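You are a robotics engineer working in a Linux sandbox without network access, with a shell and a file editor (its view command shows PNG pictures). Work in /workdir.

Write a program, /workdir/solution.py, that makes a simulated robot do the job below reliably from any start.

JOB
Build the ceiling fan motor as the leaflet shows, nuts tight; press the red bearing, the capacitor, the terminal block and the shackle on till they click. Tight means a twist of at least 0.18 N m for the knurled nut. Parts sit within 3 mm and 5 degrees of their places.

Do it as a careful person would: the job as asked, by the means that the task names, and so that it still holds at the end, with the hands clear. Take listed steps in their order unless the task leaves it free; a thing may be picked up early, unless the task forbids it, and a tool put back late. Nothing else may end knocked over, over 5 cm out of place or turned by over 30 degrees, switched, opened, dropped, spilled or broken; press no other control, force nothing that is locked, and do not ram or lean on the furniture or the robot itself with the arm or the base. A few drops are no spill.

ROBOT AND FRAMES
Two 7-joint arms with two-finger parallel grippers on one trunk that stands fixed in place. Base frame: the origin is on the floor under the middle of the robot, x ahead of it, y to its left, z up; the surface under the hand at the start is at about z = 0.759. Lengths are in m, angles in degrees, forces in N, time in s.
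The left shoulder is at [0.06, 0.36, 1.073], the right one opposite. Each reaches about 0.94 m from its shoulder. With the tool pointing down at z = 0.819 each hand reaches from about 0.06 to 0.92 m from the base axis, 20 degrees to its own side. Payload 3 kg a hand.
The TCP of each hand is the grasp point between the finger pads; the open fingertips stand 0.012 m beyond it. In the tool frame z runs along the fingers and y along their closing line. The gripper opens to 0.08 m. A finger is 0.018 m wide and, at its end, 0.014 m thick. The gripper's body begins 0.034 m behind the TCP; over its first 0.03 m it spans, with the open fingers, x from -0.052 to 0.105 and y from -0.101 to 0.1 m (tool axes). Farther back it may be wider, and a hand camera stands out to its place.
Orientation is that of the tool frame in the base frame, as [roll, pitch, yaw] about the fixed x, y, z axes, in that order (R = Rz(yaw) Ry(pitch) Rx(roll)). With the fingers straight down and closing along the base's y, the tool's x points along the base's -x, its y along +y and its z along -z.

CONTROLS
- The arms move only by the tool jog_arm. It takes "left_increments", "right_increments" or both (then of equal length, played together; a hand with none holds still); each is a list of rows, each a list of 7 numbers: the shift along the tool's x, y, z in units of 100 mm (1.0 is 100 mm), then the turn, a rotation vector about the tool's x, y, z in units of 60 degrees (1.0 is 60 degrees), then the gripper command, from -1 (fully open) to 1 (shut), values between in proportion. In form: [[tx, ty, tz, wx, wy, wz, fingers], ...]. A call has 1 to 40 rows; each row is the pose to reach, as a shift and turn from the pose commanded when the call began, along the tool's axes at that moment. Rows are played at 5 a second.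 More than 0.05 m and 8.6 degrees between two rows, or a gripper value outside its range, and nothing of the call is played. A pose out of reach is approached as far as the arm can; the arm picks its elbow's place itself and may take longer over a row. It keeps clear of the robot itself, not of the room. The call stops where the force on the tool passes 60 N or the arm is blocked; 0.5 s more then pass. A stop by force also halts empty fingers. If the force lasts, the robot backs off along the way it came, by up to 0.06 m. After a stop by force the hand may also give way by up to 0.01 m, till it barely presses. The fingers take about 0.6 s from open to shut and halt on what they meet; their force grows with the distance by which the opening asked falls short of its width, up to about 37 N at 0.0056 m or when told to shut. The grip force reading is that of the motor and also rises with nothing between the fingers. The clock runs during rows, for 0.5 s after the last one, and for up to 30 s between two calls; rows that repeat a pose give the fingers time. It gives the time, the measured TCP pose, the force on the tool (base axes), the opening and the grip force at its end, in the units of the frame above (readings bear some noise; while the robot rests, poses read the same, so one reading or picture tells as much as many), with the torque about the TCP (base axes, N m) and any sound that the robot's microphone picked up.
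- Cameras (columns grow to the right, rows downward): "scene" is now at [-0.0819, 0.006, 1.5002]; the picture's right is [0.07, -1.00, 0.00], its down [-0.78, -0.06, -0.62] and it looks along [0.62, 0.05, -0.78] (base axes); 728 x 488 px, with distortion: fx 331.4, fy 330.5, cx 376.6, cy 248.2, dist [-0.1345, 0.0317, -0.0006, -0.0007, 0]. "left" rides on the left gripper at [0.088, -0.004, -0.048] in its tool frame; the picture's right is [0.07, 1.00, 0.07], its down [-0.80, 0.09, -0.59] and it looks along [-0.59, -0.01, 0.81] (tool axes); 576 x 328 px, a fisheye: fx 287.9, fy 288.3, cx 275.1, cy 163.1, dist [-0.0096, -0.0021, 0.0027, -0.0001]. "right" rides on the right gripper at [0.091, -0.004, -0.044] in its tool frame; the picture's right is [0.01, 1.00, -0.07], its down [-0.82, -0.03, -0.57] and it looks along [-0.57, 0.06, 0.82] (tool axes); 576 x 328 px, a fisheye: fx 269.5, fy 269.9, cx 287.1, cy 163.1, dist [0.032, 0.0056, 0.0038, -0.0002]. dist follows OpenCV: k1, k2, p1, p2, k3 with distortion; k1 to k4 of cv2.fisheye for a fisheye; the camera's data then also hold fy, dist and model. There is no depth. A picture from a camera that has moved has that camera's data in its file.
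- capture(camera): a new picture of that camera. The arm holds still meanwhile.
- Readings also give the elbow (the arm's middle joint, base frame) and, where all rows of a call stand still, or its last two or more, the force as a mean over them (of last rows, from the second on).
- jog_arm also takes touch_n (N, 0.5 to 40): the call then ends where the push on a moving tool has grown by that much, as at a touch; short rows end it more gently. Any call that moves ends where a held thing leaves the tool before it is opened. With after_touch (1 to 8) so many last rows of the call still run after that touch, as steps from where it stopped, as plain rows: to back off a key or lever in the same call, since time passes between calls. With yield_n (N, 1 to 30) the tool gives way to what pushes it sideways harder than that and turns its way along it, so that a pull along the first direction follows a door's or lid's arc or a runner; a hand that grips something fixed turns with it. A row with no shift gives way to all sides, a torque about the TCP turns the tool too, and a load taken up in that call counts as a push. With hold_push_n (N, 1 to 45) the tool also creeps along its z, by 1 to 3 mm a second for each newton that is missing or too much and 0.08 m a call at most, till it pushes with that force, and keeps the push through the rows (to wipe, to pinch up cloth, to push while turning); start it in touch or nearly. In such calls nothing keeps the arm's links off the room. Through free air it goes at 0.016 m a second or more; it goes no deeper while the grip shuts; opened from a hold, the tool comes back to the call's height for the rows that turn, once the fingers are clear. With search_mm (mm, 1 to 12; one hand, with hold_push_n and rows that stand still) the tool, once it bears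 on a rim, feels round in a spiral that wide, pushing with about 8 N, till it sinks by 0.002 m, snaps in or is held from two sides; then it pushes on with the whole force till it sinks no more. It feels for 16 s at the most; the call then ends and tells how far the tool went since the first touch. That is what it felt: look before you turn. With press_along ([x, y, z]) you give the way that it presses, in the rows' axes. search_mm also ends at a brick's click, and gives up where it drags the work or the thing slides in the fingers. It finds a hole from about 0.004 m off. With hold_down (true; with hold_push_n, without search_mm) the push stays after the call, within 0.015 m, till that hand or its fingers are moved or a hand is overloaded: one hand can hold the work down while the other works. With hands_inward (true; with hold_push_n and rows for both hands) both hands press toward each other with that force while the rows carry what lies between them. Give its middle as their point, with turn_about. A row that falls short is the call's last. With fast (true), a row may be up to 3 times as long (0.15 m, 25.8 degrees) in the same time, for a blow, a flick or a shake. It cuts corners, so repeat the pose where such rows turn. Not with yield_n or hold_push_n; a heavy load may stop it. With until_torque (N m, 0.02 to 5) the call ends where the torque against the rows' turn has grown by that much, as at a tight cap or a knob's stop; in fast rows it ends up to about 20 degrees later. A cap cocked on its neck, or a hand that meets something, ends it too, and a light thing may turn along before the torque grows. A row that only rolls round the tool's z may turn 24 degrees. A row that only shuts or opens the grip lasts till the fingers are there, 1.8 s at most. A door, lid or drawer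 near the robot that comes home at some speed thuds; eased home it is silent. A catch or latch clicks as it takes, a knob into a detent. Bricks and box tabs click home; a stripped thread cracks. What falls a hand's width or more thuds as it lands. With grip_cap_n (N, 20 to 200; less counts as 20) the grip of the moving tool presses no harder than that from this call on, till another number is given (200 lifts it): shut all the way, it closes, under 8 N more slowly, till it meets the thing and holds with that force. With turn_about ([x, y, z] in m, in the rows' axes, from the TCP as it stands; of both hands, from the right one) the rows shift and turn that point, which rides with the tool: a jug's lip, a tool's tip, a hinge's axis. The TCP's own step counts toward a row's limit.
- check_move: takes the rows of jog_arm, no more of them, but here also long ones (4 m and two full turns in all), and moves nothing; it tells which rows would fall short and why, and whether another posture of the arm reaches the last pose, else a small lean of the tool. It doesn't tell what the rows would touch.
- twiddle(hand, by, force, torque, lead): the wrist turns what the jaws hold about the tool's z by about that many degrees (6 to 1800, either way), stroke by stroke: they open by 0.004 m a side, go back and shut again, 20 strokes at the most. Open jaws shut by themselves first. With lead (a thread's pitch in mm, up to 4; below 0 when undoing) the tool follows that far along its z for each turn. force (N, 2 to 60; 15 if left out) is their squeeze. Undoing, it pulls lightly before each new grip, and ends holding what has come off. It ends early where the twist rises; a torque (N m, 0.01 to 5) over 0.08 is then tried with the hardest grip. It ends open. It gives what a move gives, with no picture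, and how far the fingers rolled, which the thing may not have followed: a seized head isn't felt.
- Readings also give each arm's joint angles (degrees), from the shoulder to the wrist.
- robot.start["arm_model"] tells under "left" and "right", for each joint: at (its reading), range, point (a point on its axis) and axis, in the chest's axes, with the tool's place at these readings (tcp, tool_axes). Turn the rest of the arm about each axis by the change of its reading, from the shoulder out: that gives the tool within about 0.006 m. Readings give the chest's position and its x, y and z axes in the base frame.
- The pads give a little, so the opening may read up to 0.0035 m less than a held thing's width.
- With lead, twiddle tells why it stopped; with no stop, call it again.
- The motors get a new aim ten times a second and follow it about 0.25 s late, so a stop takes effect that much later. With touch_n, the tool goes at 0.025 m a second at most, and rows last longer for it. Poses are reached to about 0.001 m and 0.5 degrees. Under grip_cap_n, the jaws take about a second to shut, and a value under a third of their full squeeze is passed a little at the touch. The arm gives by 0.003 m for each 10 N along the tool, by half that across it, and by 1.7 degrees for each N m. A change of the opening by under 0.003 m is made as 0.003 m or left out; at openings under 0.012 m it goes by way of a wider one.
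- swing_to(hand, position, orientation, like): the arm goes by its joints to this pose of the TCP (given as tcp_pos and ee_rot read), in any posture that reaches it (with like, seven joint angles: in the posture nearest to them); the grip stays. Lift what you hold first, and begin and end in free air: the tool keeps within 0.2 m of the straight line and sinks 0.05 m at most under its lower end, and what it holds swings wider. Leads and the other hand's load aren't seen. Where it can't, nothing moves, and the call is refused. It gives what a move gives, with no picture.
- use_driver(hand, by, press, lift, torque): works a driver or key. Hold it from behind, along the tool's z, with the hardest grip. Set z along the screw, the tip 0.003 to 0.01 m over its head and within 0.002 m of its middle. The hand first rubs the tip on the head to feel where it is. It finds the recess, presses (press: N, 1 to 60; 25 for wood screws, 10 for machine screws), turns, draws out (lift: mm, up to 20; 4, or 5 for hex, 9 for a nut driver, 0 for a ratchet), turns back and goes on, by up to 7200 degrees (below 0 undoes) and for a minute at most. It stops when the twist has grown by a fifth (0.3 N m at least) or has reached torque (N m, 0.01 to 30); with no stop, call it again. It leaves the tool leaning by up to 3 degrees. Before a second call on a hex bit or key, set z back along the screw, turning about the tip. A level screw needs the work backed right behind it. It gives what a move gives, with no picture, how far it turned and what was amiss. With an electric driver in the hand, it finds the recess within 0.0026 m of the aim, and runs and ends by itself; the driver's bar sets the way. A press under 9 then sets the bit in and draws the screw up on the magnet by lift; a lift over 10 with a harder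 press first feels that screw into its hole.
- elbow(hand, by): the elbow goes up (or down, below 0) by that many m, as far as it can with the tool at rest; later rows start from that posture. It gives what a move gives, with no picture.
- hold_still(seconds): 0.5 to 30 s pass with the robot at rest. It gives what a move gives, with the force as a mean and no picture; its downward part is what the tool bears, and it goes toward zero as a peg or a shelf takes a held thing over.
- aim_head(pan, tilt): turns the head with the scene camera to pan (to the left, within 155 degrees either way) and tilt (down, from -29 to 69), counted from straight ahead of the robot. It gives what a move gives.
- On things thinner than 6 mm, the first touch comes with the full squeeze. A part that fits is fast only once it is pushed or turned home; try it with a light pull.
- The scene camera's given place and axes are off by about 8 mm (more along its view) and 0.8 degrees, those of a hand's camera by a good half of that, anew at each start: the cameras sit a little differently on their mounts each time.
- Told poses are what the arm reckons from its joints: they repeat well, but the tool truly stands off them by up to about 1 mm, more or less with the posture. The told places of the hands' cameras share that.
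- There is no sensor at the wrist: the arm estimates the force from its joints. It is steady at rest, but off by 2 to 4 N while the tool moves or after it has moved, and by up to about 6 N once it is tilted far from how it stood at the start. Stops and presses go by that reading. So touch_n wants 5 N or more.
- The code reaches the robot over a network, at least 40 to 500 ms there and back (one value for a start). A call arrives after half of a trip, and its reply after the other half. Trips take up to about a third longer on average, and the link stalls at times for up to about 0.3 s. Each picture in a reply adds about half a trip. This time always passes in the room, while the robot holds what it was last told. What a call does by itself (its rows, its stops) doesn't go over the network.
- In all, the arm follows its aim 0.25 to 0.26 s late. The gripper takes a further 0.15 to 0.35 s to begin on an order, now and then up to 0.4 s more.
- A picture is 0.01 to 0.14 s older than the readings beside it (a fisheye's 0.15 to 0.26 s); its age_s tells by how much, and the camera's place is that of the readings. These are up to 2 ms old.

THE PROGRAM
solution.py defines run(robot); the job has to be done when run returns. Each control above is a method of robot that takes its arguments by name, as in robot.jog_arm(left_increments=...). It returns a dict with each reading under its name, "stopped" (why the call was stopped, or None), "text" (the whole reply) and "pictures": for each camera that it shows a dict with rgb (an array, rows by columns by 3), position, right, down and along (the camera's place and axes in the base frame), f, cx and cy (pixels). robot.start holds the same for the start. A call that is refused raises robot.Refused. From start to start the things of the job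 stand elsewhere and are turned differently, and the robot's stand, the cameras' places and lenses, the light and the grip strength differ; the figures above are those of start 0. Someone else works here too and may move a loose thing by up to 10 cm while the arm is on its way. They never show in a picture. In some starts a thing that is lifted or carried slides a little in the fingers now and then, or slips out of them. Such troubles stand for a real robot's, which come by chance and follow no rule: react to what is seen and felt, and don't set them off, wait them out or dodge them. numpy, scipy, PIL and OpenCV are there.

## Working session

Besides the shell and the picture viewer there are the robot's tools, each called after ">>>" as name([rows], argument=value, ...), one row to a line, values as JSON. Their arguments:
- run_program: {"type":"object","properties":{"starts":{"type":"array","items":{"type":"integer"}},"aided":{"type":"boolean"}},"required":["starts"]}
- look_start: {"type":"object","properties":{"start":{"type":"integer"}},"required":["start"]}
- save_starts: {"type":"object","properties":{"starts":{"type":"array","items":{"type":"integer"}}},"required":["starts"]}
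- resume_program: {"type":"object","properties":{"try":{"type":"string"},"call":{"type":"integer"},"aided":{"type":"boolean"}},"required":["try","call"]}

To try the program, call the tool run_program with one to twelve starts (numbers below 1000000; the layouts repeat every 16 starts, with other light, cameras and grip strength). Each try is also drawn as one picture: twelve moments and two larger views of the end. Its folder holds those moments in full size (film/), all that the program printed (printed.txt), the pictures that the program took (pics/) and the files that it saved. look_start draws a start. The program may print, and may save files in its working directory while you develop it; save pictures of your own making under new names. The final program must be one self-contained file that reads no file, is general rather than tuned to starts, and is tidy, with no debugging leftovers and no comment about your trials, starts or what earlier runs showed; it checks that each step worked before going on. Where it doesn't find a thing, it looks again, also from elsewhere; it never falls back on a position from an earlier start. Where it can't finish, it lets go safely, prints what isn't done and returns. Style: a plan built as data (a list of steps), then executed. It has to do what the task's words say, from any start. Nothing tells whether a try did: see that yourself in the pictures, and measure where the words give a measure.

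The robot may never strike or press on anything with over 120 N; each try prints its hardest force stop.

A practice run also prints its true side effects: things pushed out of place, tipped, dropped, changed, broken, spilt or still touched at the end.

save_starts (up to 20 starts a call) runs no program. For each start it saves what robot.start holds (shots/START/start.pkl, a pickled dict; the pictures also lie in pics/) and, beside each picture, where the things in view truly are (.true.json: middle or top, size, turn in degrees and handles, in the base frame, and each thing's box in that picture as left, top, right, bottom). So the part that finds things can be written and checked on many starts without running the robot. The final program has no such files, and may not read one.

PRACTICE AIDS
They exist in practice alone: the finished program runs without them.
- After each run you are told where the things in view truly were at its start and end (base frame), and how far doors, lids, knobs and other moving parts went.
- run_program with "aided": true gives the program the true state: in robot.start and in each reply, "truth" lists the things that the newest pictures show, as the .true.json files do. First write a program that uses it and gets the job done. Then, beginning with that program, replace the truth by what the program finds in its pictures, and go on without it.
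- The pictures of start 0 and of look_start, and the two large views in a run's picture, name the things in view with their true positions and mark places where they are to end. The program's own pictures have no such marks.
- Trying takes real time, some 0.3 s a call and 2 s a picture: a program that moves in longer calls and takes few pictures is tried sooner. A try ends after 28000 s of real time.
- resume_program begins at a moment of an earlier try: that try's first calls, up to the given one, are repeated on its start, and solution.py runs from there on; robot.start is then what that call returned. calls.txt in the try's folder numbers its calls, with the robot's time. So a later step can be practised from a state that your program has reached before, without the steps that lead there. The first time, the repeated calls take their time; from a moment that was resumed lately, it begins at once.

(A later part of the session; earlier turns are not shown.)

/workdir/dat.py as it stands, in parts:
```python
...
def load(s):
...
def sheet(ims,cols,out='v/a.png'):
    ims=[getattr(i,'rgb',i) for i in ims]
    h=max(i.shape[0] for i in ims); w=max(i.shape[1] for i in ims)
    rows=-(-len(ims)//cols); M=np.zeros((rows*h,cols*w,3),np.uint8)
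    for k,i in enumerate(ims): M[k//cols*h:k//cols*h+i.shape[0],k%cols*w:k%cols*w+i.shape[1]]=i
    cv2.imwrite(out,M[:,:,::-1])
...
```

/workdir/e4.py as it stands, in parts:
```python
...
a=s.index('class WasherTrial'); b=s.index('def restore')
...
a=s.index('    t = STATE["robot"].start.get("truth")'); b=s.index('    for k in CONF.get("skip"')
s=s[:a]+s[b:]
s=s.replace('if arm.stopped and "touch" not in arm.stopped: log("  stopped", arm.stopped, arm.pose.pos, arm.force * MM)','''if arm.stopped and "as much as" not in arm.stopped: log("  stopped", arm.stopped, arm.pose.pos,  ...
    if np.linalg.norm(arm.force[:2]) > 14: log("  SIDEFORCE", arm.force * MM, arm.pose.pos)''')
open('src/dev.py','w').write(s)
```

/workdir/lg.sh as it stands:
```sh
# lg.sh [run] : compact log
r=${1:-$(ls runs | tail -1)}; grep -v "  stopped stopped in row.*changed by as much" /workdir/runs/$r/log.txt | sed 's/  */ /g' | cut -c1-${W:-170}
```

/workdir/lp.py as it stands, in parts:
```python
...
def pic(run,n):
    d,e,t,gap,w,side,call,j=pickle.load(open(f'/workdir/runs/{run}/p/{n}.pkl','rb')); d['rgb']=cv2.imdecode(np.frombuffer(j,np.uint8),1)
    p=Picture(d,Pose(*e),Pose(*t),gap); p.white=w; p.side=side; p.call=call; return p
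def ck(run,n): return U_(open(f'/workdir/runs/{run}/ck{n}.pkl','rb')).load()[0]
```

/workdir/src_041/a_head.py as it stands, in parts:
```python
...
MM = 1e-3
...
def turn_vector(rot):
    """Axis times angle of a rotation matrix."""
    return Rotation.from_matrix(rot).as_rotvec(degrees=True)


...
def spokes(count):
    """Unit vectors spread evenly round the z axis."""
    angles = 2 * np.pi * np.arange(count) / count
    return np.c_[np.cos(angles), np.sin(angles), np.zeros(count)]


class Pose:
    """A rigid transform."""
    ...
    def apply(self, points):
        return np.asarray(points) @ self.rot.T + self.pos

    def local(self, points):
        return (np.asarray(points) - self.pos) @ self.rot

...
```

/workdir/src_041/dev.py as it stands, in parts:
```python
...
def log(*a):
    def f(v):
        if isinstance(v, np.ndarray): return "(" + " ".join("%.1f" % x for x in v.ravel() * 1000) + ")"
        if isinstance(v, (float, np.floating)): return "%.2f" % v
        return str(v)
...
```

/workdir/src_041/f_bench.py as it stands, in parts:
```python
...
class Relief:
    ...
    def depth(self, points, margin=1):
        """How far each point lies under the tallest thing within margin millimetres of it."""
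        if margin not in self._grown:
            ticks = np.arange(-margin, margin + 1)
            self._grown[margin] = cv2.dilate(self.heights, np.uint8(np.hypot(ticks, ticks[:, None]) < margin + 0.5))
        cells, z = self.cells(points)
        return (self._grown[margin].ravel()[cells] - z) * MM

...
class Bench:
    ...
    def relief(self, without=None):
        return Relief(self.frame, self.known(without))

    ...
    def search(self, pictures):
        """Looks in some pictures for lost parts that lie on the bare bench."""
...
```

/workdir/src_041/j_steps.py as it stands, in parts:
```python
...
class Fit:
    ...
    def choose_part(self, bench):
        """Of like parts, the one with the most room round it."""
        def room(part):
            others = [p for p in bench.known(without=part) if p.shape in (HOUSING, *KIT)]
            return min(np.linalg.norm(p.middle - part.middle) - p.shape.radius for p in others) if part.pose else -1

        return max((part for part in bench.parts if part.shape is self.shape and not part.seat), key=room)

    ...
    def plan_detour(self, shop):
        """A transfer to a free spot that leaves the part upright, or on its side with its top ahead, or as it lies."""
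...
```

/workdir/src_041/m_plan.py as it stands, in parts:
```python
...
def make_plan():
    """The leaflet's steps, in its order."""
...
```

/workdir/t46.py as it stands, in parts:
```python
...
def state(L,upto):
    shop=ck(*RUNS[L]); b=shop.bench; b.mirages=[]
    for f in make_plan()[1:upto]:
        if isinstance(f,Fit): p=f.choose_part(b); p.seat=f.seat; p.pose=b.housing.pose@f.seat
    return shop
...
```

```bash
cd /workdir; cat lp.py t46.py; ls shots/13 shots/13/pics; cat dat.py | head -40
```

```text
from dat import *
def pic(run,n):
    d,e,t,gap,w,side,call,j=pickle.load(open(f'/workdir/runs/{run}/p/{n}.pkl','rb')); d['rgb']=cv2.imdecode(np.frombuffer(j,np.uint8),1)
    p=Picture(d,Pose(*e),Pose(*t),gap); p.white=w; p.side=side; p.call=call; return p
def ck(run,n): return U_(open(f'/workdir/runs/{run}/ck{n}.pkl','rb')).load()[0]
from lp import *
import lib,glob,os
RUNS={0:('038_start16',1),1:('039_start17',22),2:('039_start18',22),3:('037_start3',1),4:('037_start4',1),5:('039_start21',22),6:('039_start22',22),7:('037_start7',1),8:('039_start24',22),9:('039_start25',22),10:('037_start10',1),11:('037_start11',1),12:('039_start28',22),14:('038_start30',1),15:('037_start15',1)}
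def state(L,upto):
    shop=ck(*RUNS[L]); b=shop.bench; b.mirages=[]
    for f in make_plan()[1:upto]:
        if isinstance(f,Fit): p=f.choose_part(b); p.seat=f.seat; p.pose=b.housing.pose@f.seat
    return shop
if __name__=='__main__':
  for L in map(int,sys.argv[1:]):
    shop=state(L,7); b=shop.bench; out=[]
    for p in b.known():
        if p.shape is WASHER: b.note(p,Pose(p.pose.pos,b.frame.rot).at_height(b.floors[2]))
    for k in range(4):
        f=make_plan()[7+k]; p=f.choose_part(b); t=plan_transfer(b,shop.arms,p,[f.place(b)],12*MM,[])
        xy=(b.frame.local(p.middle)*1000).round()[:2].astype(int).tolist()
        if t:
            g=t.grasp.tool; q=t.arm.kinematics.solve(p.pose@g,-10)
            out.append('%d,%d %s y%d p%d r%d c%.0f op%d rs%d q%d'%(*xy,t.arm.side[0],round(wrap(g.yaw-180)),round(np.degrees(np.arcsin(g.rot[2,0]))),round(np.degrees(np.arcsin(g.rot[2,1]))),t.grasp.cost,t.opening*1000+.1,t.rise*1000,q[5]))
        else: out.append('%s NONE'%xy)
        p.seat=f.seat; p.pose=f.place(b)
    print(L,' | '.join(out),flush=True)
shots/13:
pics
start.pkl

shots/13/pics:
000_left.json
000_left.png
000_left.true.json
000_right.json
000_right.png
000_right.true.json
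000_scene.json
000_scene.png
000_scene.true.json
import pickle,numpy as np,cv2
from lib import *
def load(s):
    d=pickle.load(open(f'data/s{s}.pkl','rb')); P=[]
    for p in d['pics']:
        q=Picture(p['data'],Pose(*d['err'][p['side']]),Pose(*p['tool']),p['gap']); q.tag=p['tag']; q.side=p['side']; P.append(q)
    for side in ('left','right'):
        w=np.median([p.finger_tint for p in P if p.side==side],0)
        for p in P:
            if p.side==side: p.white=np.float32(w)
    return P,Pose(*pickle.load(open('data/B.pkl','rb'))[s]),list(d['truth'].values())
class V:
    def __init__(s,p,pt,half,n,gain=1):
        o=p.pose.pos; a=np.array(pt)-o; d=np.linalg.norm(a); a/=d
        r=unit(np.cross(a,Z)) if a[2]>-0.97 else unit(np.cross(a,X)); dn=np.cross(a,r); s.f=n/2*d/half; s.c=n/2-.5; s.pose=Pose(o,np.c_[r,dn,a])
        u,v=np.meshgrid(np.arange(n),np.arange(n))
        uv=p.project(o+a+((u-s.c)/s.f)[...,None]*r+((v-s.c)/s.f)[...,None]*dn).astype(np.float32)
        s.rgb=cv2.remap(p.rgb,uv[...,0],uv[...,1],cv2.INTER_CUBIC)
        if gain!=1: s.rgb=np.uint8(255*(s.rgb/255.)**(1/gain))
    def px(s,P):
        c=s.pose.local(P).reshape(-1,3); return c[:,:2]/c[:,2:]*s.f+s.c
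    def draw(s,P,col=(0,255,0)):
        for u in s.px(P):
            i,j=np.int32(np.round(u))
            if 0<=i<s.rgb.shape[1] and 0<=j<s.rgb.shape[0]: s.rgb[j,i]=col
        return s
    def text(s,t):
        for k,l in enumerate(t.split('\n')): cv2.putText(s.rgb,l,(2,11+12*k),0,0.38,(255,255,0),1)
        return s
def sheet(ims,cols,out='v/a.png'):
    ims=[getattr(i,'rgb',i) for i in ims]
    h=max(i.shape[0] for i in ims); w=max(i.shape[1] for i in ims)
    rows=-(-len(ims)//cols); M=np.zeros((rows*h,cols*w,3),np.uint8)
    for k,i in enumerate(ims): M[k//cols*h:k//cols*h+i.shape[0],k%cols*w:k%cols*w+i.shape[1]]=i
    cv2.imwrite(out,M[:,:,::-1])
def ortho(p,B,x0,x1,y0,y1,z,res):
    A,C=np.meshgrid(np.arange(x1,x0,-res),np.arange(y1,y0,-res),indexing='ij')
    uv=p.project(B.apply(np.stack([A,C,A*0+z],-1))).astype(np.float32)
    return cv2.remap(p.rgb,uv[...,0],uv[...,1],cv2.INTER_CUBIC)
Run 036 (12 starts): 6 died in survey (4 GB shared by all programs -> keep RSS < 280 MB). Blue bearing friction can be >20 N (stuck 5 mm on shaft). Hard contact at 10 mm/s can spike to 60 N. Carrier lies on two sticks. Block at true yaw +95 did not click with 50 N (keyed?), at -90 it did. sec.sh run step = compact log.
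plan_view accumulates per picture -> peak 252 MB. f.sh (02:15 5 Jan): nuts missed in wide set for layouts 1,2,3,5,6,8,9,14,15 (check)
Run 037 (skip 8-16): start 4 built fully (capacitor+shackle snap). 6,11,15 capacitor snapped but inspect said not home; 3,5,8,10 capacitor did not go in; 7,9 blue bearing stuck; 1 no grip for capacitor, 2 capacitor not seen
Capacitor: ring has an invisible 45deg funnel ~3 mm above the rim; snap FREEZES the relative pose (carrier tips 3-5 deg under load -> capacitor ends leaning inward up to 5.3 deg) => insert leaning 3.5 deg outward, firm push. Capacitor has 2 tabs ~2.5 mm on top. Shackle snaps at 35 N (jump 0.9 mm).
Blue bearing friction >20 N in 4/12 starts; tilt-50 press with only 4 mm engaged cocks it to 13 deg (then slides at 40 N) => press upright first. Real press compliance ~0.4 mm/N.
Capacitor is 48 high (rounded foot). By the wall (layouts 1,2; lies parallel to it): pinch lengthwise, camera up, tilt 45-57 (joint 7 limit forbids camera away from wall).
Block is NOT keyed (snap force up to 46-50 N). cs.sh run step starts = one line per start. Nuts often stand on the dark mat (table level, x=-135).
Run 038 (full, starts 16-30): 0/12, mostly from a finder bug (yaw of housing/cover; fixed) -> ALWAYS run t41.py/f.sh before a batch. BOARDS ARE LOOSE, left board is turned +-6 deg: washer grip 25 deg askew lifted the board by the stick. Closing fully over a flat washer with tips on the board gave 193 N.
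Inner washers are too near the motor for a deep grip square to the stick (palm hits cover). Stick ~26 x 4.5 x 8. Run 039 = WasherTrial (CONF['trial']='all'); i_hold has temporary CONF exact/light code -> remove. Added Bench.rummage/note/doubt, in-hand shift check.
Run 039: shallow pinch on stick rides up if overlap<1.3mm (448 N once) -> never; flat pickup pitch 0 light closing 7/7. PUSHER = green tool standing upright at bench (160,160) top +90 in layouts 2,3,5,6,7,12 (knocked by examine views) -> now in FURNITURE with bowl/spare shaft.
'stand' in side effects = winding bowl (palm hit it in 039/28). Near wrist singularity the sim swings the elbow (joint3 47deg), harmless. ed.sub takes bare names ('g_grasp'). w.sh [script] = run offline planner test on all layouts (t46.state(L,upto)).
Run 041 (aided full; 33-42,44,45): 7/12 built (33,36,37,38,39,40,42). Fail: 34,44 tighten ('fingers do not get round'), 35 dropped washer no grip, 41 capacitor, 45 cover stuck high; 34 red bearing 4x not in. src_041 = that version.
```

```bash
cd /workdir
cat > t52.py <<'E'
from lp import *
shop=ck('041_start35',10); b=shop.bench
print(b.frame.local(np.array([.5244,.1417,.762])), b.frame.yaw)
ims=[pic('041_start35',n).rgb for n in (111,112,113,114)]
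sheet(ims,2)
import json
for s in range(16):
    P,B,T=load(s)
    print(s,[(t['name'],(B.local(np.array(t['centre']))*1000).round().astype(int).tolist(),np.round(np.array(t.get('size'))*1000).astype(int).tolist()) for t in T if 'centre' in t and 100<B.local(np.array(t['centre']))[0]*1000<300 and -100<B.local(np.array(t['centre']))[1]*1000<300 and t['name'].split()[-1] not in ('nut','washer','bearing','collar','spacer','block','cover','shackle')]) if s in (0,3,5,9) else 0
E
OMP_NUM_THREADS=1 python t52.py
```

```text
[ 0.06997962  0.13517875 -0.04110353] 3.0611713084570837
0 []
3 []
5 []
9 []
```

View /workdir/v/a.png

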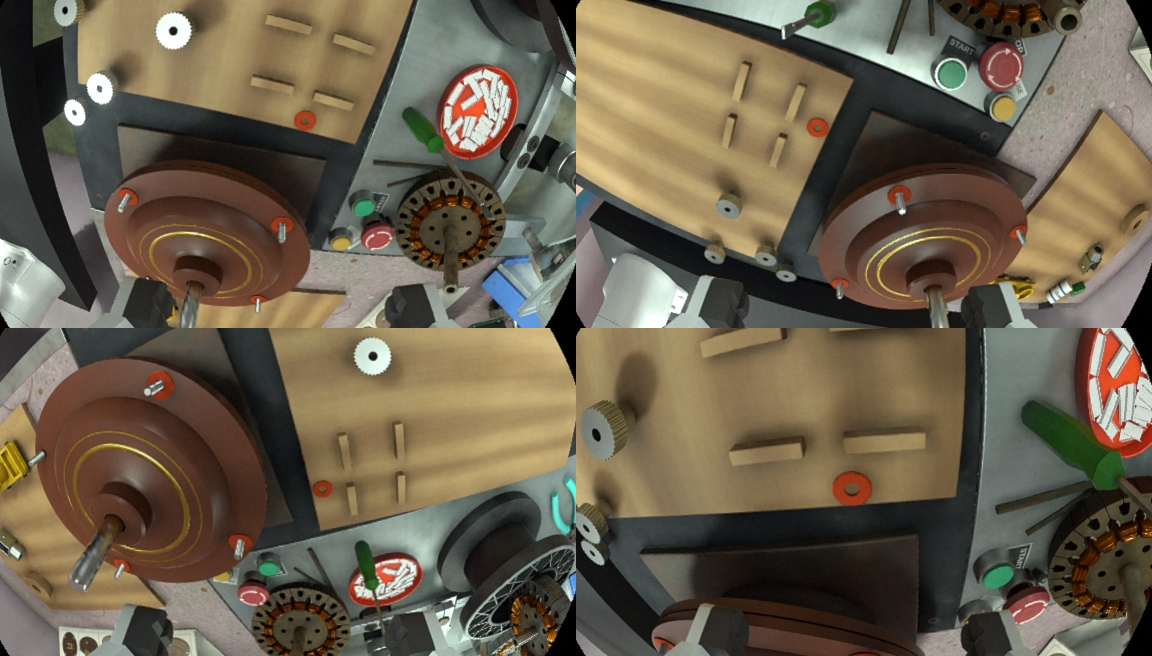

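```bash
cd /workdir; grep -c "left the tool" runs/0{37,38,39,40,41}_*/log.txt | grep -v ":0"; for f in runs/041_*/log.txt; do grep -A1 "left the tool" $f | grep TROUBLE | cut -c1-60; done; cat > t53.py <<'E'
from t46 import *
L=int(sys.argv[1]); shop=state(L,10); b=shop.bench; f=make_plan()[10]; p=f.part=f.choose_part(b)
out=[]
for x in range(130,-140,-20):
    row=''
    for y in range(260,-200,-20):
        pt=b.frame.apply(np.array([x,y,-100])*MM); r=b.relief(without=p); z=r.depth(pt+9*MM*spokes(8)).max()
        if z>0.08 or np.hypot(x,y)<103: row+=' '; continue
        p.pose=Pose(pt+z*Z,b.frame.rot)
        try: f.plan_detour(shop); row+='.'
        except Trouble: row+='X'
    print('%4d'%x,row,flush=True)
E
time OMP_NUM_THREADS=1 timeout 550 python t53.py 3
```

```text
runs/037_start10/log.txt:2
runs/037_start3/log.txt:2
runs/037_start6/log.txt:4
runs/038_start16/log.txt:2
runs/038_start22/log.txt:2
runs/039_start17/log.txt:1
runs/039_start28/log.txt:1
runs/041_start35/log.txt:2
runs/041_start37/log.txt:2
runs/041_start41/log.txt:2
 494  796 p108 TROUBLE put on washer 4 the left arm did not 
 965 1951 p175 TROUBLE slide on the collar the right arm did
1323 2215 p245 TROUBLE press on the capacitor the right arm 
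 130                 XX.....
 110 XXXXXXXXXXXX   XXXX....
  90 XX.XX.XXXX       XX....
  70 XXX.X.XXX         X....
  50 ....X.X.           ....
  30 ........           X...
  10 .....X..           X...
 -10 ....X...           X...
 -30 ...  ...           X...
 -50 ...  ...           ....
 -70 .....XX.X         .....
 -90 .....  .XX       .X....
-110 ...X.  .....   ........
-130 ..  ...XX..............grep: runs/040_*/log.txt: No such file or directory

real	4m58.585s
user	4m56.474s
sys	0m2.036s
```

```bash
cd /workdir; cat > t54.py <<'E'
import re,glob,numpy as np,sys
for f in sorted(glob.glob('runs/%s_*/log.txt'%sys.argv[1])):
    last=None; out=[]; pr=[]; step=1
    for l in open(f):
        m=re.search(r'inspect \S+ \S+ \(\S+ \S+ (\S+)\).*TRUE d\[\S+ \S+ (\S+)\]',l)
        if m: last=float(m[1])+float(m[2])
        if '==== done' in l:
            step=int(l.split()[5])+1
            if last is not None and step-1 in (2,3,4,5,7): out.append(last)
            last=None
        if step==2 and ' press ' in l and 'done' not in l and 'TROU' not in l: w=l.split(); pr.append('%.0f@%.1f'%(float(w[4]),float(w[5])))
        if step==2 and ' at (' in l: pr=[('L'+l.split()[-1][:-1])]
    print(f[5:16],np.round(out,1),'%.1f'%np.median(out),' '.join(pr[:3]+pr[3:][-1:]))
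E
python t54.py 041; sed -n 1,200p src/c_picture.py | grep -n "def find_mount_error" -A62
```

```text
041_start33 [-1.3 -1.  -1.4 -1.5 -1.1] -1.3 L1.9 6@-0.1 10@-1.1
041_start34 [2.1 2.4 2.  1.9 2.4] 2.1 L2.2 1@4.7 4@4.6 38@3.4
041_start35 [-0.5 -0.1  0.6  0.4 -0.1] -0.1 L2.0 8@1.1 12@1.0 15@0.5
041_start36 [-0.3  0.  -0.3 -0.5  0.1] -0.3 L2.2 8@1.1 12@1.1 36@-0.2
041_start37 [-0.5 -0.2 -0.6 -0.7 -0.2] -0.5 L2.2 9@1.6 13@1.6 37@0.6
041_start38 [-0.1  0.2  0.8  0.7  0.2] 0.2 L2.3 10@1.7 16@1.6 32@0.6
041_start39 [-0.5 -0.1  0.5  0.3 -0.2] -0.1 L2.0 10@1.3 15@1.2 18@0.2
041_start40 [ 0.3  0.6  0.3  0.1 -0.4] 0.3 L2.0 2@1.5 6@1.5 39@0.5
041_start41 [0.  0.3 1.  0.8 0.3] 0.3 L2.5 9@1.9 14@1.8 37@0.7
041_start42 [0.4 0.7 1.4 1.2 0.7] 0.7 L2.2 12@2.1 16@2.0 24@1.1
041_start44 [0.5 0.8 1.5 1.4 0.9] 0.9 L2.0 1@2.2 6@2.1 21@0.8
041_start45 [0.4 0.7 1.3 1.1] 0.9 L3.6 10@2.0 15@1.9 43@0.8
145:def find_mount_error(pictures):
146-    """The pose of a camera relative to its told pose, from features seen in several pictures."""
147-    sift, matcher = cv2.SIFT_create(900, contrastThreshold=0.015), cv2.BFMatcher()
148-    features = []
149-    for picture in pictures:
150-        points, codes = sift.detectAndCompute(cv2.cvtColor(picture.rgb, cv2.COLOR_RGB2GRAY), None)
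151-        features.append((picture.bearings(np.array([p.pt for p in points]) - 0.25), codes))
152-    index, bearings = [], []
153-    for i, j in itertools.combinations(range(len(pictures)), 2):
154-        for best, second in matcher.knnMatch(features[i][1], features[j][1], k=2):
155-            a, b = features[i][0][best.queryIdx], features[j][0][best.trainIdx]
156-            rides_along = np.linalg.norm(a - b) < 0.01
157-            if best.distance < 0.75 * second.distance and not rides_along:
158-                index.append((i, j))
159-                bearings.append((a, b))
160-    index, bearings = np.array(index), np.array(bearings)
161-    rots = np.array([p.told.rot for p in pictures])[index]
162-    places = np.array([p.told.pos for p in pictures])[index]
163-
164-    def as_pose(x):
165-        return Pose(x[:3], cv2.Rodrigues(x[3:])[0])
166-
167-    def misses(x):
168-        """How far the two rays of each match pass each other, in about pixels."""
169-        error = as_pose(x)
170-        rays = np.einsum("nkij,nkj->nki", rots, bearings @ error.rot.T)
171-        base = np.diff(places + rots @ error.pos, axis=1)
172-        scale = np.sqrt((np.cross(rays, base) ** 2).sum((1, 2)))
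173-        return (np.cross(rays[:, 0], rays[:, 1]) * base[:, 0]).sum(1) / scale * pictures[0].focal[0]
174-
175-    x = np.zeros(6)
176-    for limit, softness in ((20, 3), (4, 0.7), (1.2, 0.3)):
177-        good = np.abs(misses(x)) < limit
178-        x = least_squares(lambda v: misses(v)[good], x, loss="cauchy", f_scale=softness, x_scale=0.01).x
179-    log("calibration", good.sum(), len(good), np.median(np.abs(misses(x)[good])), x[:3], np.degrees(x[3:]) * MM)  # DEV
180-    if good.sum() < 100 or np.linalg.norm(x[:3]) > 25 * MM:
181-        raise Trouble("too few features to calibrate the camera")
182-    return as_pose(x)
183-
184-
```

```bash
cd /workdir; for s in 33 34 36 40 44; do echo $s; sh lg.sh 041_start$s | awk '/==== done 15 /{f=1;next} /==== done 16 /{f=0} f' | grep -E "motor" | awk '{$1=$2=$3=""; printf "%s |", $0}' | sed 's/motor//g; s/  */ /g' | cut -c1-700; echo; done; python - <<'E'
from lp import *
for s in (33,34,35,36,37,38,39,40,41,42,44,45):
    shop=ck('041_start%d'%s,1)
    print(s,[((a.mount_error.pos*1000).round(1).tolist(),turn_vector(a.mount_error.rot).round(2).tolist()) for a in shop.arms])
E
```

```text
33
 0.41 0.43 (590.0 50.2 812.0) -2.56 | 0.30 0.47 (589.6 51.7 812.0) -2.24 | 0.34 0.51 (589.8 52.0 812.0) -2.22 | 0.40 0.45 (589.9 50.0 812.0) -2.65 | 0.43 0.42 (590.0 50.7 812.0) -2.80 | 0.30 0.43 (589.5 51.7 812.0) -2.47 | 0.31 0.45 (589.7 52.0 812.0) -2.57 | 0.37 0.46 (589.7 50.1 812.0) -3.35 | 0.45 0.48 (589.6 50.7 812.0) -3.44 | 0.29 0.43 (589.1 51.9 812.0) -3.05 | 0.32 0.51 (589.6 52.3 812.0) -2.91 | 0.38 0.45 (589.8 50.3 812.0) -3.40 |

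34
 0.42 0.31 (515.8 18.7 807.6) 3.75 | not seen 0.19 | 0.25 0.28 (516.3 16.6 807.6) 1.43 | 0.38 0.33 (516.5 16.9 807.6) 1.62 | 0.27 0.41 (515.6 18.5 807.6) 0.39 | 0.34 0.45 (516.6 20.6 807.6) -0.37 | 0.39 0.38 (518.9 21.6 807.6) -1.21 | 0.31 0.23 (516.6 20.6 807.6) -0.42 | not seen 0.20 | 0.29 0.36 (517.8 18.2 807.6) -2.41 | 0.37 0.28 (517.9 17.9 807.6) -2.37 | not seen 0.20 | 0.24 0.41 (514.9 19.8 807.6) -5.67 | 0.51 0.52 (514.0 19.6 807.6) -5.70 | 0.37 0.30 (514.3 17.7 807.6) -5.87 | 0.38 0.28 (514.6 17.8 807.6) -5.89 | 0.31 0.21 (513.5 17.5 807.6) -5.42 | 0.37 0.43 (513.9 19.3 807.6) -4.43 | 0.39 0.28 (513.0 18.3 807.6) -4.83 | 0.34 0.26 (512.4 17.6 807.6) -4.54 |

36
 0.44 0.48 (478.9 60.6 810.0) -1.00 | 0.46 0.49 (479.7 60.6 810.0) -0.81 | 0.51 0.49 (479.7 61.2 810.0) -1.03 | 0.48 0.48 (479.1 60.5 810.0) -1.31 | 0.44 0.49 (479.0 60.0 810.0) -0.99 | 0.48 0.48 (479.8 60.0 810.0) -1.05 | 0.51 0.48 (479.5 60.9 810.0) -1.16 | 0.50 0.50 (478.9 60.1 810.0) -1.56 | 0.48 0.50 (479.1 60.1 810.0) -1.37 | 0.48 0.47 (479.6 60.5 810.0) -1.08 | 0.51 0.46 (479.4 61.1 810.0) -1.24 | 0.48 0.50 (478.9 60.1 810.0) -1.40 |

40
 0.31 0.36 (436.2 63.6 804.4) -0.07 | 0.36 0.34 (436.3 62.9 804.4) 0.35 | 0.32 0.39 (435.9 63.9 804.4) 0.25 | 0.36 0.37 (436.9 63.3 804.4) -0.07 | 0.32 0.40 (436.6 63.9 804.4) 0.01 | 0.32 0.31 (436.0 63.8 804.4) -0.99 | 0.32 0.39 (434.1 63.9 804.4) -1.69 | not seen 0.18 | not seen 0.19 | 0.21 0.37 (436.7 62.6 804.4) -4.82 | not seen 0.19 | 0.24 0.36 (435.2 61.6 804.4) -7.07 | 0.34 0.43 (435.2 61.7 804.4) -7.02 | 0.37 0.41 (435.4 61.1 804.4) -7.02 | 0.33 0.43 (434.8 61.9 804.4) -7.00 | 0.37 0.41 (435.0 60.9 804.4) -7.09 |

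44
 0.38 0.39 (427.5 14.0 817.1) -0.59 | 0.33 0.25 (428.1 13.8 817.1) -0.40 | 0.35 0.41 (426.5 14.1 817.1) -0.36 | 0.33 0.23 (427.5 13.6 817.1) -0.91 | 0.36 0.33 (427.2 14.4 817.1) -0.80 | 0.37 0.29 (427.1 14.3 817.1) -0.84 | 0.38 0.39 (425.5 13.1 817.1) -1.05 | 0.39 0.40 (426.0 13.4 817.1) -1.04 | 0.33 0.28 (426.8 14.3 817.1) -0.21 | 0.42 0.39 (425.6 14.5 817.1) 0.00 | 0.30 0.25 (426.3 15.3 817.1) -0.99 | 0.42 0.39 (425.9 15.6 817.1) -0.93 | 0.36 0.31 (427.4 15.2 817.1) -0.81 | 0.41 0.39 (425.6 15.0 817.1) -0.52 | 0.31 0.27 (426.5 15.0 817.1) -0.98 | 0.42 0.41 (425.8 15.1 817.1) -0.86 | 0.34 0.30 (427.7 15.7 817.1) -1.17 | 0.43 0.44 (426.5 15.8 817.1) -1.40 | 0.43 0.42 (426.9 16.0 817.1) -1.53

33 [([1.2, 3.5, -5.7], [-0.05, -0.2, -0.07]), ([1.5, -0.3, -3.6], [0.36, -0.09, -0.06])]
34 [([-1.4, -1.1, -0.3], [0.05, 0.2, -0.19]), ([0.1, 0.0, 5.3], [-0.49, 0.39, 0.39])]
35 [([0.4, 1.0, -2.0], [0.13, 0.16, 0.04]), ([-0.4, -4.8, 7.8], [0.13, 0.22, -0.37])]
36 [([2.1, -1.1, 0.7], [-0.14, -0.34, -0.08]), ([-2.1, -2.1, -6.0], [-0.03, -0.11, -0.02])]
37 [([-0.0, -1.3, -2.2], [-0.03, -0.07, -0.12]), ([-6.0, 5.3, 5.8], [0.16, 0.45, 0.24])]
38 [([-0.7, 2.9, 7.1], [-0.26, -0.21, -0.02]), ([0.2, 0.7, 5.5], [-0.12, 0.54, -0.08])]
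39 [([-0.7, -0.7, -5.0], [0.47, -0.09, 0.21]), ([0.2, 3.3, 2.8], [-0.04, -0.08, -0.24])]
40 [([-3.1, 2.8, 5.7], [0.78, 0.23, 0.23]), ([1.3, -0.5, -3.3], [-0.23, 0.19, -0.37])]
41 [([1.2, -3.6, -7.9], [-0.15, 0.15, 0.04]), ([-3.3, 0.6, -6.1], [0.28, 0.14, 0.92])]
42 [([5.5, 0.3, 1.6], [-0.14, 0.42, 0.18]), ([-6.5, -0.6, 9.3], [-0.52, 0.54, -0.07])]
44 [([-1.3, -1.5, 3.7], [0.12, 0.15, 0.04]), ([-0.3, 3.1, 6.6], [0.04, 0.16, 0.08])]
45 [([5.7, -2.6, -2.9], [-0.22, 0.63, -0.39]), ([2.3, 0.2, 0.6], [-0.0, 0.11, 0.66])]
```

```bash
cd /workdir; for s in 40 33 39; do echo $s; sh lg.sh 041_start$s | awk '/==== done 15 /{f=1;next} /==== done 16 /{f=0} f' | grep -vE "not seen" | awk '{$1=$3=""; print}' | sed 's/TRUE d/T/; s/  */ /g; s/yaw.*tilt/t/' | cut -c1-110; done
```

```text
40
 1039 motor 0.31 0.36 (436.2 63.6 804.4) -0.07
 1109 run down 1888 -0.06 (1.4 3.2 0.4) T[-0.2, 0.5, 0.5] t 0 z [0.815, 0.838]
 1128 motor 0.36 0.34 (436.3 62.9 804.4) 0.35
 1195 run down 1888 0.12 (-0.7 0.3 0.1) T[0.0, 0.6, 0.5] t 0 z [0.815, 0.838]
 1213 motor 0.32 0.39 (435.9 63.9 804.4) 0.25
 1278 run down 1888 -0.07 (0.8 -0.4 -0.7) T[-0.2, -0.5, 0.5] t 0 z [0.815, 0.838]
 1293 motor 0.36 0.37 (436.9 63.3 804.4) -0.07
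 1364 run down 1888 -0.07 (-1.5 -4.6 1.3) T[-0.9, -0.5, 0.5] t 0 z [0.815, 0.838]
 1381 motor 0.32 0.40 (436.6 63.9 804.4) 0.01
 1400 run down 2242 0.97 (-2.8 -4.2 -0.1) T[-1.6, -0.9, 0.1] t 0 z [0.814, 0.837]
 1407 stopped stopped in row 2 (right hand): the torque grew by the amount asked; the commanded pose is now th
 1407 tight True 2242 0.60 -0.32 25.00 T[-1.6, -0.9, 0.1] t 0 z [0.814, 0.837]
 1426 motor 0.32 0.31 (436.0 63.8 804.4) -0.99
 1442 run down 2242 0.67 (5.6 -7.8 -0.5) T[-1.2, -0.7, 0.1] t 0 z [0.814, 0.837]
 1448 stopped stopped in row 2 (left hand): the torque grew by the amount asked; the commanded pose is now the
 1448 tight True 2242 1.30 -0.12 25.00 T[-0.2, -0.7, 0.1] t 0 z [0.814, 0.837]
 1465 motor 0.32 0.39 (434.1 63.9 804.4) -1.69
 1490 run down 2242 0.58 (-2.7 5.0 -0.1) T[-0.1, 1.2, 0.1] t 0 z [0.814, 0.837]
 1497 stopped stopped in row 2 (right hand): the torque grew by the amount asked; the commanded pose is now th
 1497 tight True 2242 0.80 -0.24 25.00 T[-0.1, 2.2, 0.1] t 0 z [0.814, 0.837]
 1529 motor 0.21 0.37 (436.7 62.6 804.4) -4.82
 1548 run down 2242 0.74 (4.6 2.0 -0.6) T[1.6, 1.1, 0.1] t 0 z [0.814, 0.837]
 1555 stopped stopped in row 2 (left hand): the torque grew by the amount asked; the commanded pose is now the
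 1555 tight True 2242 0.73 0.02 24.80 T[1.6, 1.1, 0.1] t 0 z [0.814, 0.837]
 1580 motor 0.24 0.36 (435.2 61.6 804.4) -7.07
 1592 motor 0.34 0.43 (435.2 61.7 804.4) -7.02
 1602 run down 2242.60 -0.07 (1.0 -0.6 -1.6) T[0.1, -0.2, 0.1] t 0 z [0.814, 0.837]
 1607 stopped stopped in row 2 (right hand): the torque grew by the amount asked; the commanded pose is now th
 1607 tight True 2242.60 1.10 -0.32 25.00 T[0.1, -0.2, 0.1] t 0 z [0.814, 0.837]
 1626 motor 0.37 0.41 (435.4 61.1 804.4) -7.02
 1633 run down 2243.30 0.12 (0.7 -0.8 -0.9) T[0.1, 0.2, 0.1] t 0 z [0.814, 0.837]
 1638 stopped stopped in row 2 (left hand): the torque grew by the amount asked; the commanded pose is now the
 1638 tight True 2243.30 1.52 -0.31 25.00 T[0.1, 0.2, 0.1] t 0 z [0.814, 0.837]
 1656 motor 0.33 0.43 (434.8 61.9 804.4) -7.00
 1667 run down 2242.80 -0.07 (0.1 -2.4 1.3) T[0.7, -0.2, 0.1] t 0 z [0.814, 0.837]
 1672 stopped stopped in row 2 (right hand): the torque grew by the amount asked; the commanded pose is now th
 1672 tight True 2242.80 1.10 -0.19 25.00 T[0.7, -0.2, 0.1] t 0 z [0.814, 0.837]
 1687 motor 0.37 0.41 (435.0 60.9 804.4) -7.09
 1697 run down 2242.73 0.04 (1.1 -1.1 -0.7) T[-0.5, 0.5, 0.1] t 0 z [0.814, 0.837]
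 1702 stopped stopped in row 4 (left hand): the torque grew by the amount asked; the commanded pose is now the
 1702 tight True 2242.73 4.81 0.01 24.60 T[-0.5, 0.5, 0.1] t 0 z [0.814, 0.837]
33
 950 motor 0.41 0.43 (590.0 50.2 812.0) -2.56
 1027 run down 1888 0.20 (-0.6 1.4 -0.8) T[0.1, 1.7, -1.1] t 0 z [0.821, 0.844]
 1044 motor 0.30 0.47 (589.6 51.7 812.0) -2.24
 1118 run down 1888 -0.04 (0.0 1.2 1.5) T[-0.1, -0.2, -1.1] t 0 z [0.821, 0.844]
 1129 motor 0.34 0.51 (589.8 52.0 812.0) -2.22
 1199 run down 1888 -0.01 (-0.4 0.8 4.2) T[-0.3, -0.5, -1.1] t 0 z [0.821, 0.844]
 1214 motor 0.40 0.45 (589.9 50.0 812.0) -2.65
 1284 run down 1888 0.12 (-1.8 5.1 1.9) T[0.1, 1.0, -1.1] t 0 z [0.821, 0.844]
 1295 motor 0.43 0.42 (590.0 50.7 812.0) -2.80
 1318 run down 2242 0.45 (-0.9 3.6 -0.6) T[-0.1, 1.5, -1.5] t 0 z [0.82, 0.843]
 1325 stopped stopped in row 2 (left hand): the torque grew by the amount asked; the commanded pose is now the
 1325 tight True 2242 1.30 -0.01 24.40 T[-0.1, 1.5, -1.5] t 0 z [0.82, 0.843]
 1340 motor 0.30 0.43 (589.5 51.7 812.0) -2.47
 1357 run down 2242 0.52 (-1.0 -0.3 2.9) T[0.3, 0.1, -1.5] t 0 z [0.82, 0.843]
 1363 stopped stopped in row 2 (right hand): the torque grew by the amount asked; the commanded pose is now th
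 1363 tight True 2242 0.80 -0.27 24.80 T[0.3, 0.1, -1.5] t 0 z [0.82, 0.843]
 1376 motor 0.31 0.45 (589.7 52.0 812.0) -2.57
 1403 run down 2242 0.51 (1.8 1.6 0.7) T[-0.8, 0.0, -1.5] t 0 z [0.821, 0.844]
 1409 stopped stopped in row 2 (right hand): the torque grew by the amount asked; the commanded pose is now th
 1409 tight True 2242 1.20 -0.08 24.40 T[-0.8, 0.0, -1.5] t 0 z [0.821, 0.844]
 1424 motor 0.37 0.46 (589.7 50.1 812.0) -3.35
 1445 run down 2242 0.42 (0.2 -0.9 -1.0) T[-0.6, 1.1, -1.5] t 0 z [0.82, 0.844]
 1451 stopped stopped in row 2 (left hand): the torque grew by the amount asked; the commanded pose is now the
 1451 tight True 2242 0.50 0.06 24.40 T[-0.6, 1.1, -1.5] t 0 z [0.82, 0.844]
 1463 motor 0.45 0.48 (589.6 50.7 812.0) -3.44
 1471 run down 2243.30 0.19 (-0.2 1.1 0.6) T[-0.4, 1.2, -1.5] t 0 z [0.82, 0.843]
 1476 stopped stopped in row 2 (left hand): the torque grew by the amount asked; the commanded pose is now the
 1476 tight True 2243.30 1.00 -0.12 24.40 T[-0.4, 1.2, -1.5] t 0 z [0.82, 0.843]
 1493 motor 0.29 0.43 (589.1 51.9 812.0) -3.05
 1501 run down 2242.80 0.06 (0.9 2.2 2.6) T[0.4, -0.5, -1.5] t 0 z [0.82, 0.843]
 1506 stopped stopped in row 2 (right hand): the torque grew by the amount asked; the commanded pose is now th
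 1506 tight True 2242.80 1.00 -0.42 24.80 T[0.4, -0.5, -1.5] t 0 z [0.82, 0.843]
 1519 motor 0.32 0.51 (589.6 52.3 812.0) -2.91
 1530 run down 2243.20 -0.02 (1.3 0.7 3.7) T[-0.3, -0.6, -1.5] t 0 z [0.821, 0.844]
 1535 stopped stopped in row 3 (right hand): the torque grew by the amount asked; the commanded pose is now th
 1535 tight True 2243.20 2.60 -0.03 24.40 T[-0.3, -0.6, -1.5] t 0 z [0.821, 0.844]
 1550 motor 0.38 0.45 (589.8 50.3 812.0) -3.40
 1559 run down 2242.50 0.26 (0.4 0.8 -0.3) T[-0.7, 0.9, -1.5] t 0 z [0.82, 0.843]
 1564 stopped stopped in row 2 (left hand): the torque grew by the amount asked; the commanded pose is now the
 1564 tight True 2242.50 0.61 0.13 24.40 T[-0.7, 0.9, -1.5] t 0 z [0.82, 0.843]
39
 964 motor 0.45 0.39 (450.7 -50.4 801.2) -2.16
 1036 run down 1888 0.05 (1.3 -0.2 0.2) T[-0.1, -0.0, -0.2] t 0 z [0.812, 0.835]
 1052 motor 0.40 0.44 (450.3 -50.1 801.2) -2.26
 1118 run down 1888 -0.09 (1.6 1.5 -0.2) T[0.3, 0.6, -0.2] t 0 z [0.812, 0.835]
 1134 motor 0.41 0.32 (450.5 -50.4 801.2) -2.13
 1202 run down 1888 -0.10 (0.1 5.5 0.1) T[0.1, 0.8, -0.2] t 0 z [0.812, 0.835]
 1219 motor 0.43 0.48 (450.5 -49.6 801.2) -2.32
 1285 run down 1888 -0.02 (0.4 -1.6 0.4) T[-0.9, -0.1, -0.2] t 0 z [0.812, 0.835]
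 1300 motor 0.44 0.38 (451.0 -49.7 801.2) -2.31
 1328 run down 2242 0.04 (1.1 0.2 -0.2) T[-0.6, 0.0, -0.7] t 0 z [0.811, 0.834]
 1334 stopped stopped in row 2 (left hand): the torque grew by the amount asked; the commanded pose is now the
 1334 tight True 2242 1.70 -0.07 24.90 T[-0.6, 1.0, -0.7] t 0 z [0.811, 0.834]
 1349 motor 0.46 0.42 (450.8 -49.6 801.2) -2.65
 1370 run down 2242 0.44 (-2.9 -0.7 4.4) T[-0.7, -0.4, 0.3] t 0 z [0.811, 0.834]
 1377 stopped stopped in row 3 (right hand): the torque grew by the amount asked; the commanded pose is now th
 1377 tight True 2242 3.22 -0.35 24.60 T[-0.7, -0.4, 0.3] t 0 z [0.811, 0.834]
 1394 motor 0.43 0.37 (450.5 -50.0 801.2) -2.87
 1411 run down 2242 0.54 (-1.8 4.7 0.2) T[0.3, 0.3, -0.7] t 0 z [0.811, 0.834]
 1418 stopped stopped in row 2 (left hand): the torque grew by the amount asked; the commanded pose is now the
 1418 tight True 2242 1.40 -0.45 24.90 T[0.3, 0.3, -0.7] t 0 z [0.811, 0.834]
 1435 motor 0.44 0.52 (450.6 -49.5 801.2) -2.80
 1451 run down 2242 0.24 (0.9 -4.4 -1.3) T[-0.4, 0.3, 0.3] t 0 z [0.811, 0.834]
 1457 stopped stopped in row 2 (right hand): the torque grew by the amount asked; the commanded pose is now th
 1457 tight True 2242 0.32 -0.24 24.60 T[-0.4, 0.3, 0.3] t 0 z [0.811, 0.834]
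 1473 motor 0.44 0.40 (450.7 -49.7 801.2) -2.94
 1490 run down 2243.70 -0.01 (0.9 0.7 0.0) T[-0.1, 0.4, -0.7] t 0 z [0.811, 0.834]
 1495 stopped stopped in row 2 (left hand): the torque grew by the amount asked; the commanded pose is now the
 1495 tight True 2243.70 0.51 -0.16 24.90 T[-0.1, 0.4, -0.7] t 0 z [0.811, 0.834]
 1510 motor 0.46 0.46 (450.6 -49.8 801.2) -2.92
 1521 run down 2245.22 0.02 (-0.2 -0.5 -1.0) T[-0.2, 0.1, 0.3] t 0 z [0.811, 0.834]
 1526 stopped stopped in row 3 (right hand): the torque grew by the amount asked; the commanded pose is now th
 1526 tight True 2245.22 3.30 -0.14 24.60 T[-0.2, 0.1, 0.3] t 0 z [0.811, 0.834]
 1544 motor 0.45 0.43 (450.4 -49.8 801.2) -3.04
 1553 run down 2243.40 0.08 (1.0 0.3 -0.6) T[0.2, 0.3, -0.7] t 0 z [0.811, 0.834]
 1558 stopped stopped in row 2 (left hand): the torque grew by the amount asked; the commanded pose is now the
 1558 tight True 2243.40 1.40 -0.18 25.20 T[0.2, 0.3, -0.7] t 0 z [0.811, 0.834]
 1573 motor 0.45 0.54 (450.5 -49.6 801.2) -2.92
 1581 run down 2242.32 -0.01 (1.0 -0.5 -1.0) T[-0.2, 0.3, 0.3] t 0 z [0.811, 0.834]
 1586 stopped stopped in row 2 (right hand): the torque grew by the amount asked; the commanded pose is now th
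 1586 tight True 2242.32 0.50 -0.15 24.90 T[-0.2, 0.3, 0.3] t 0 z [0.811, 0.834]
```

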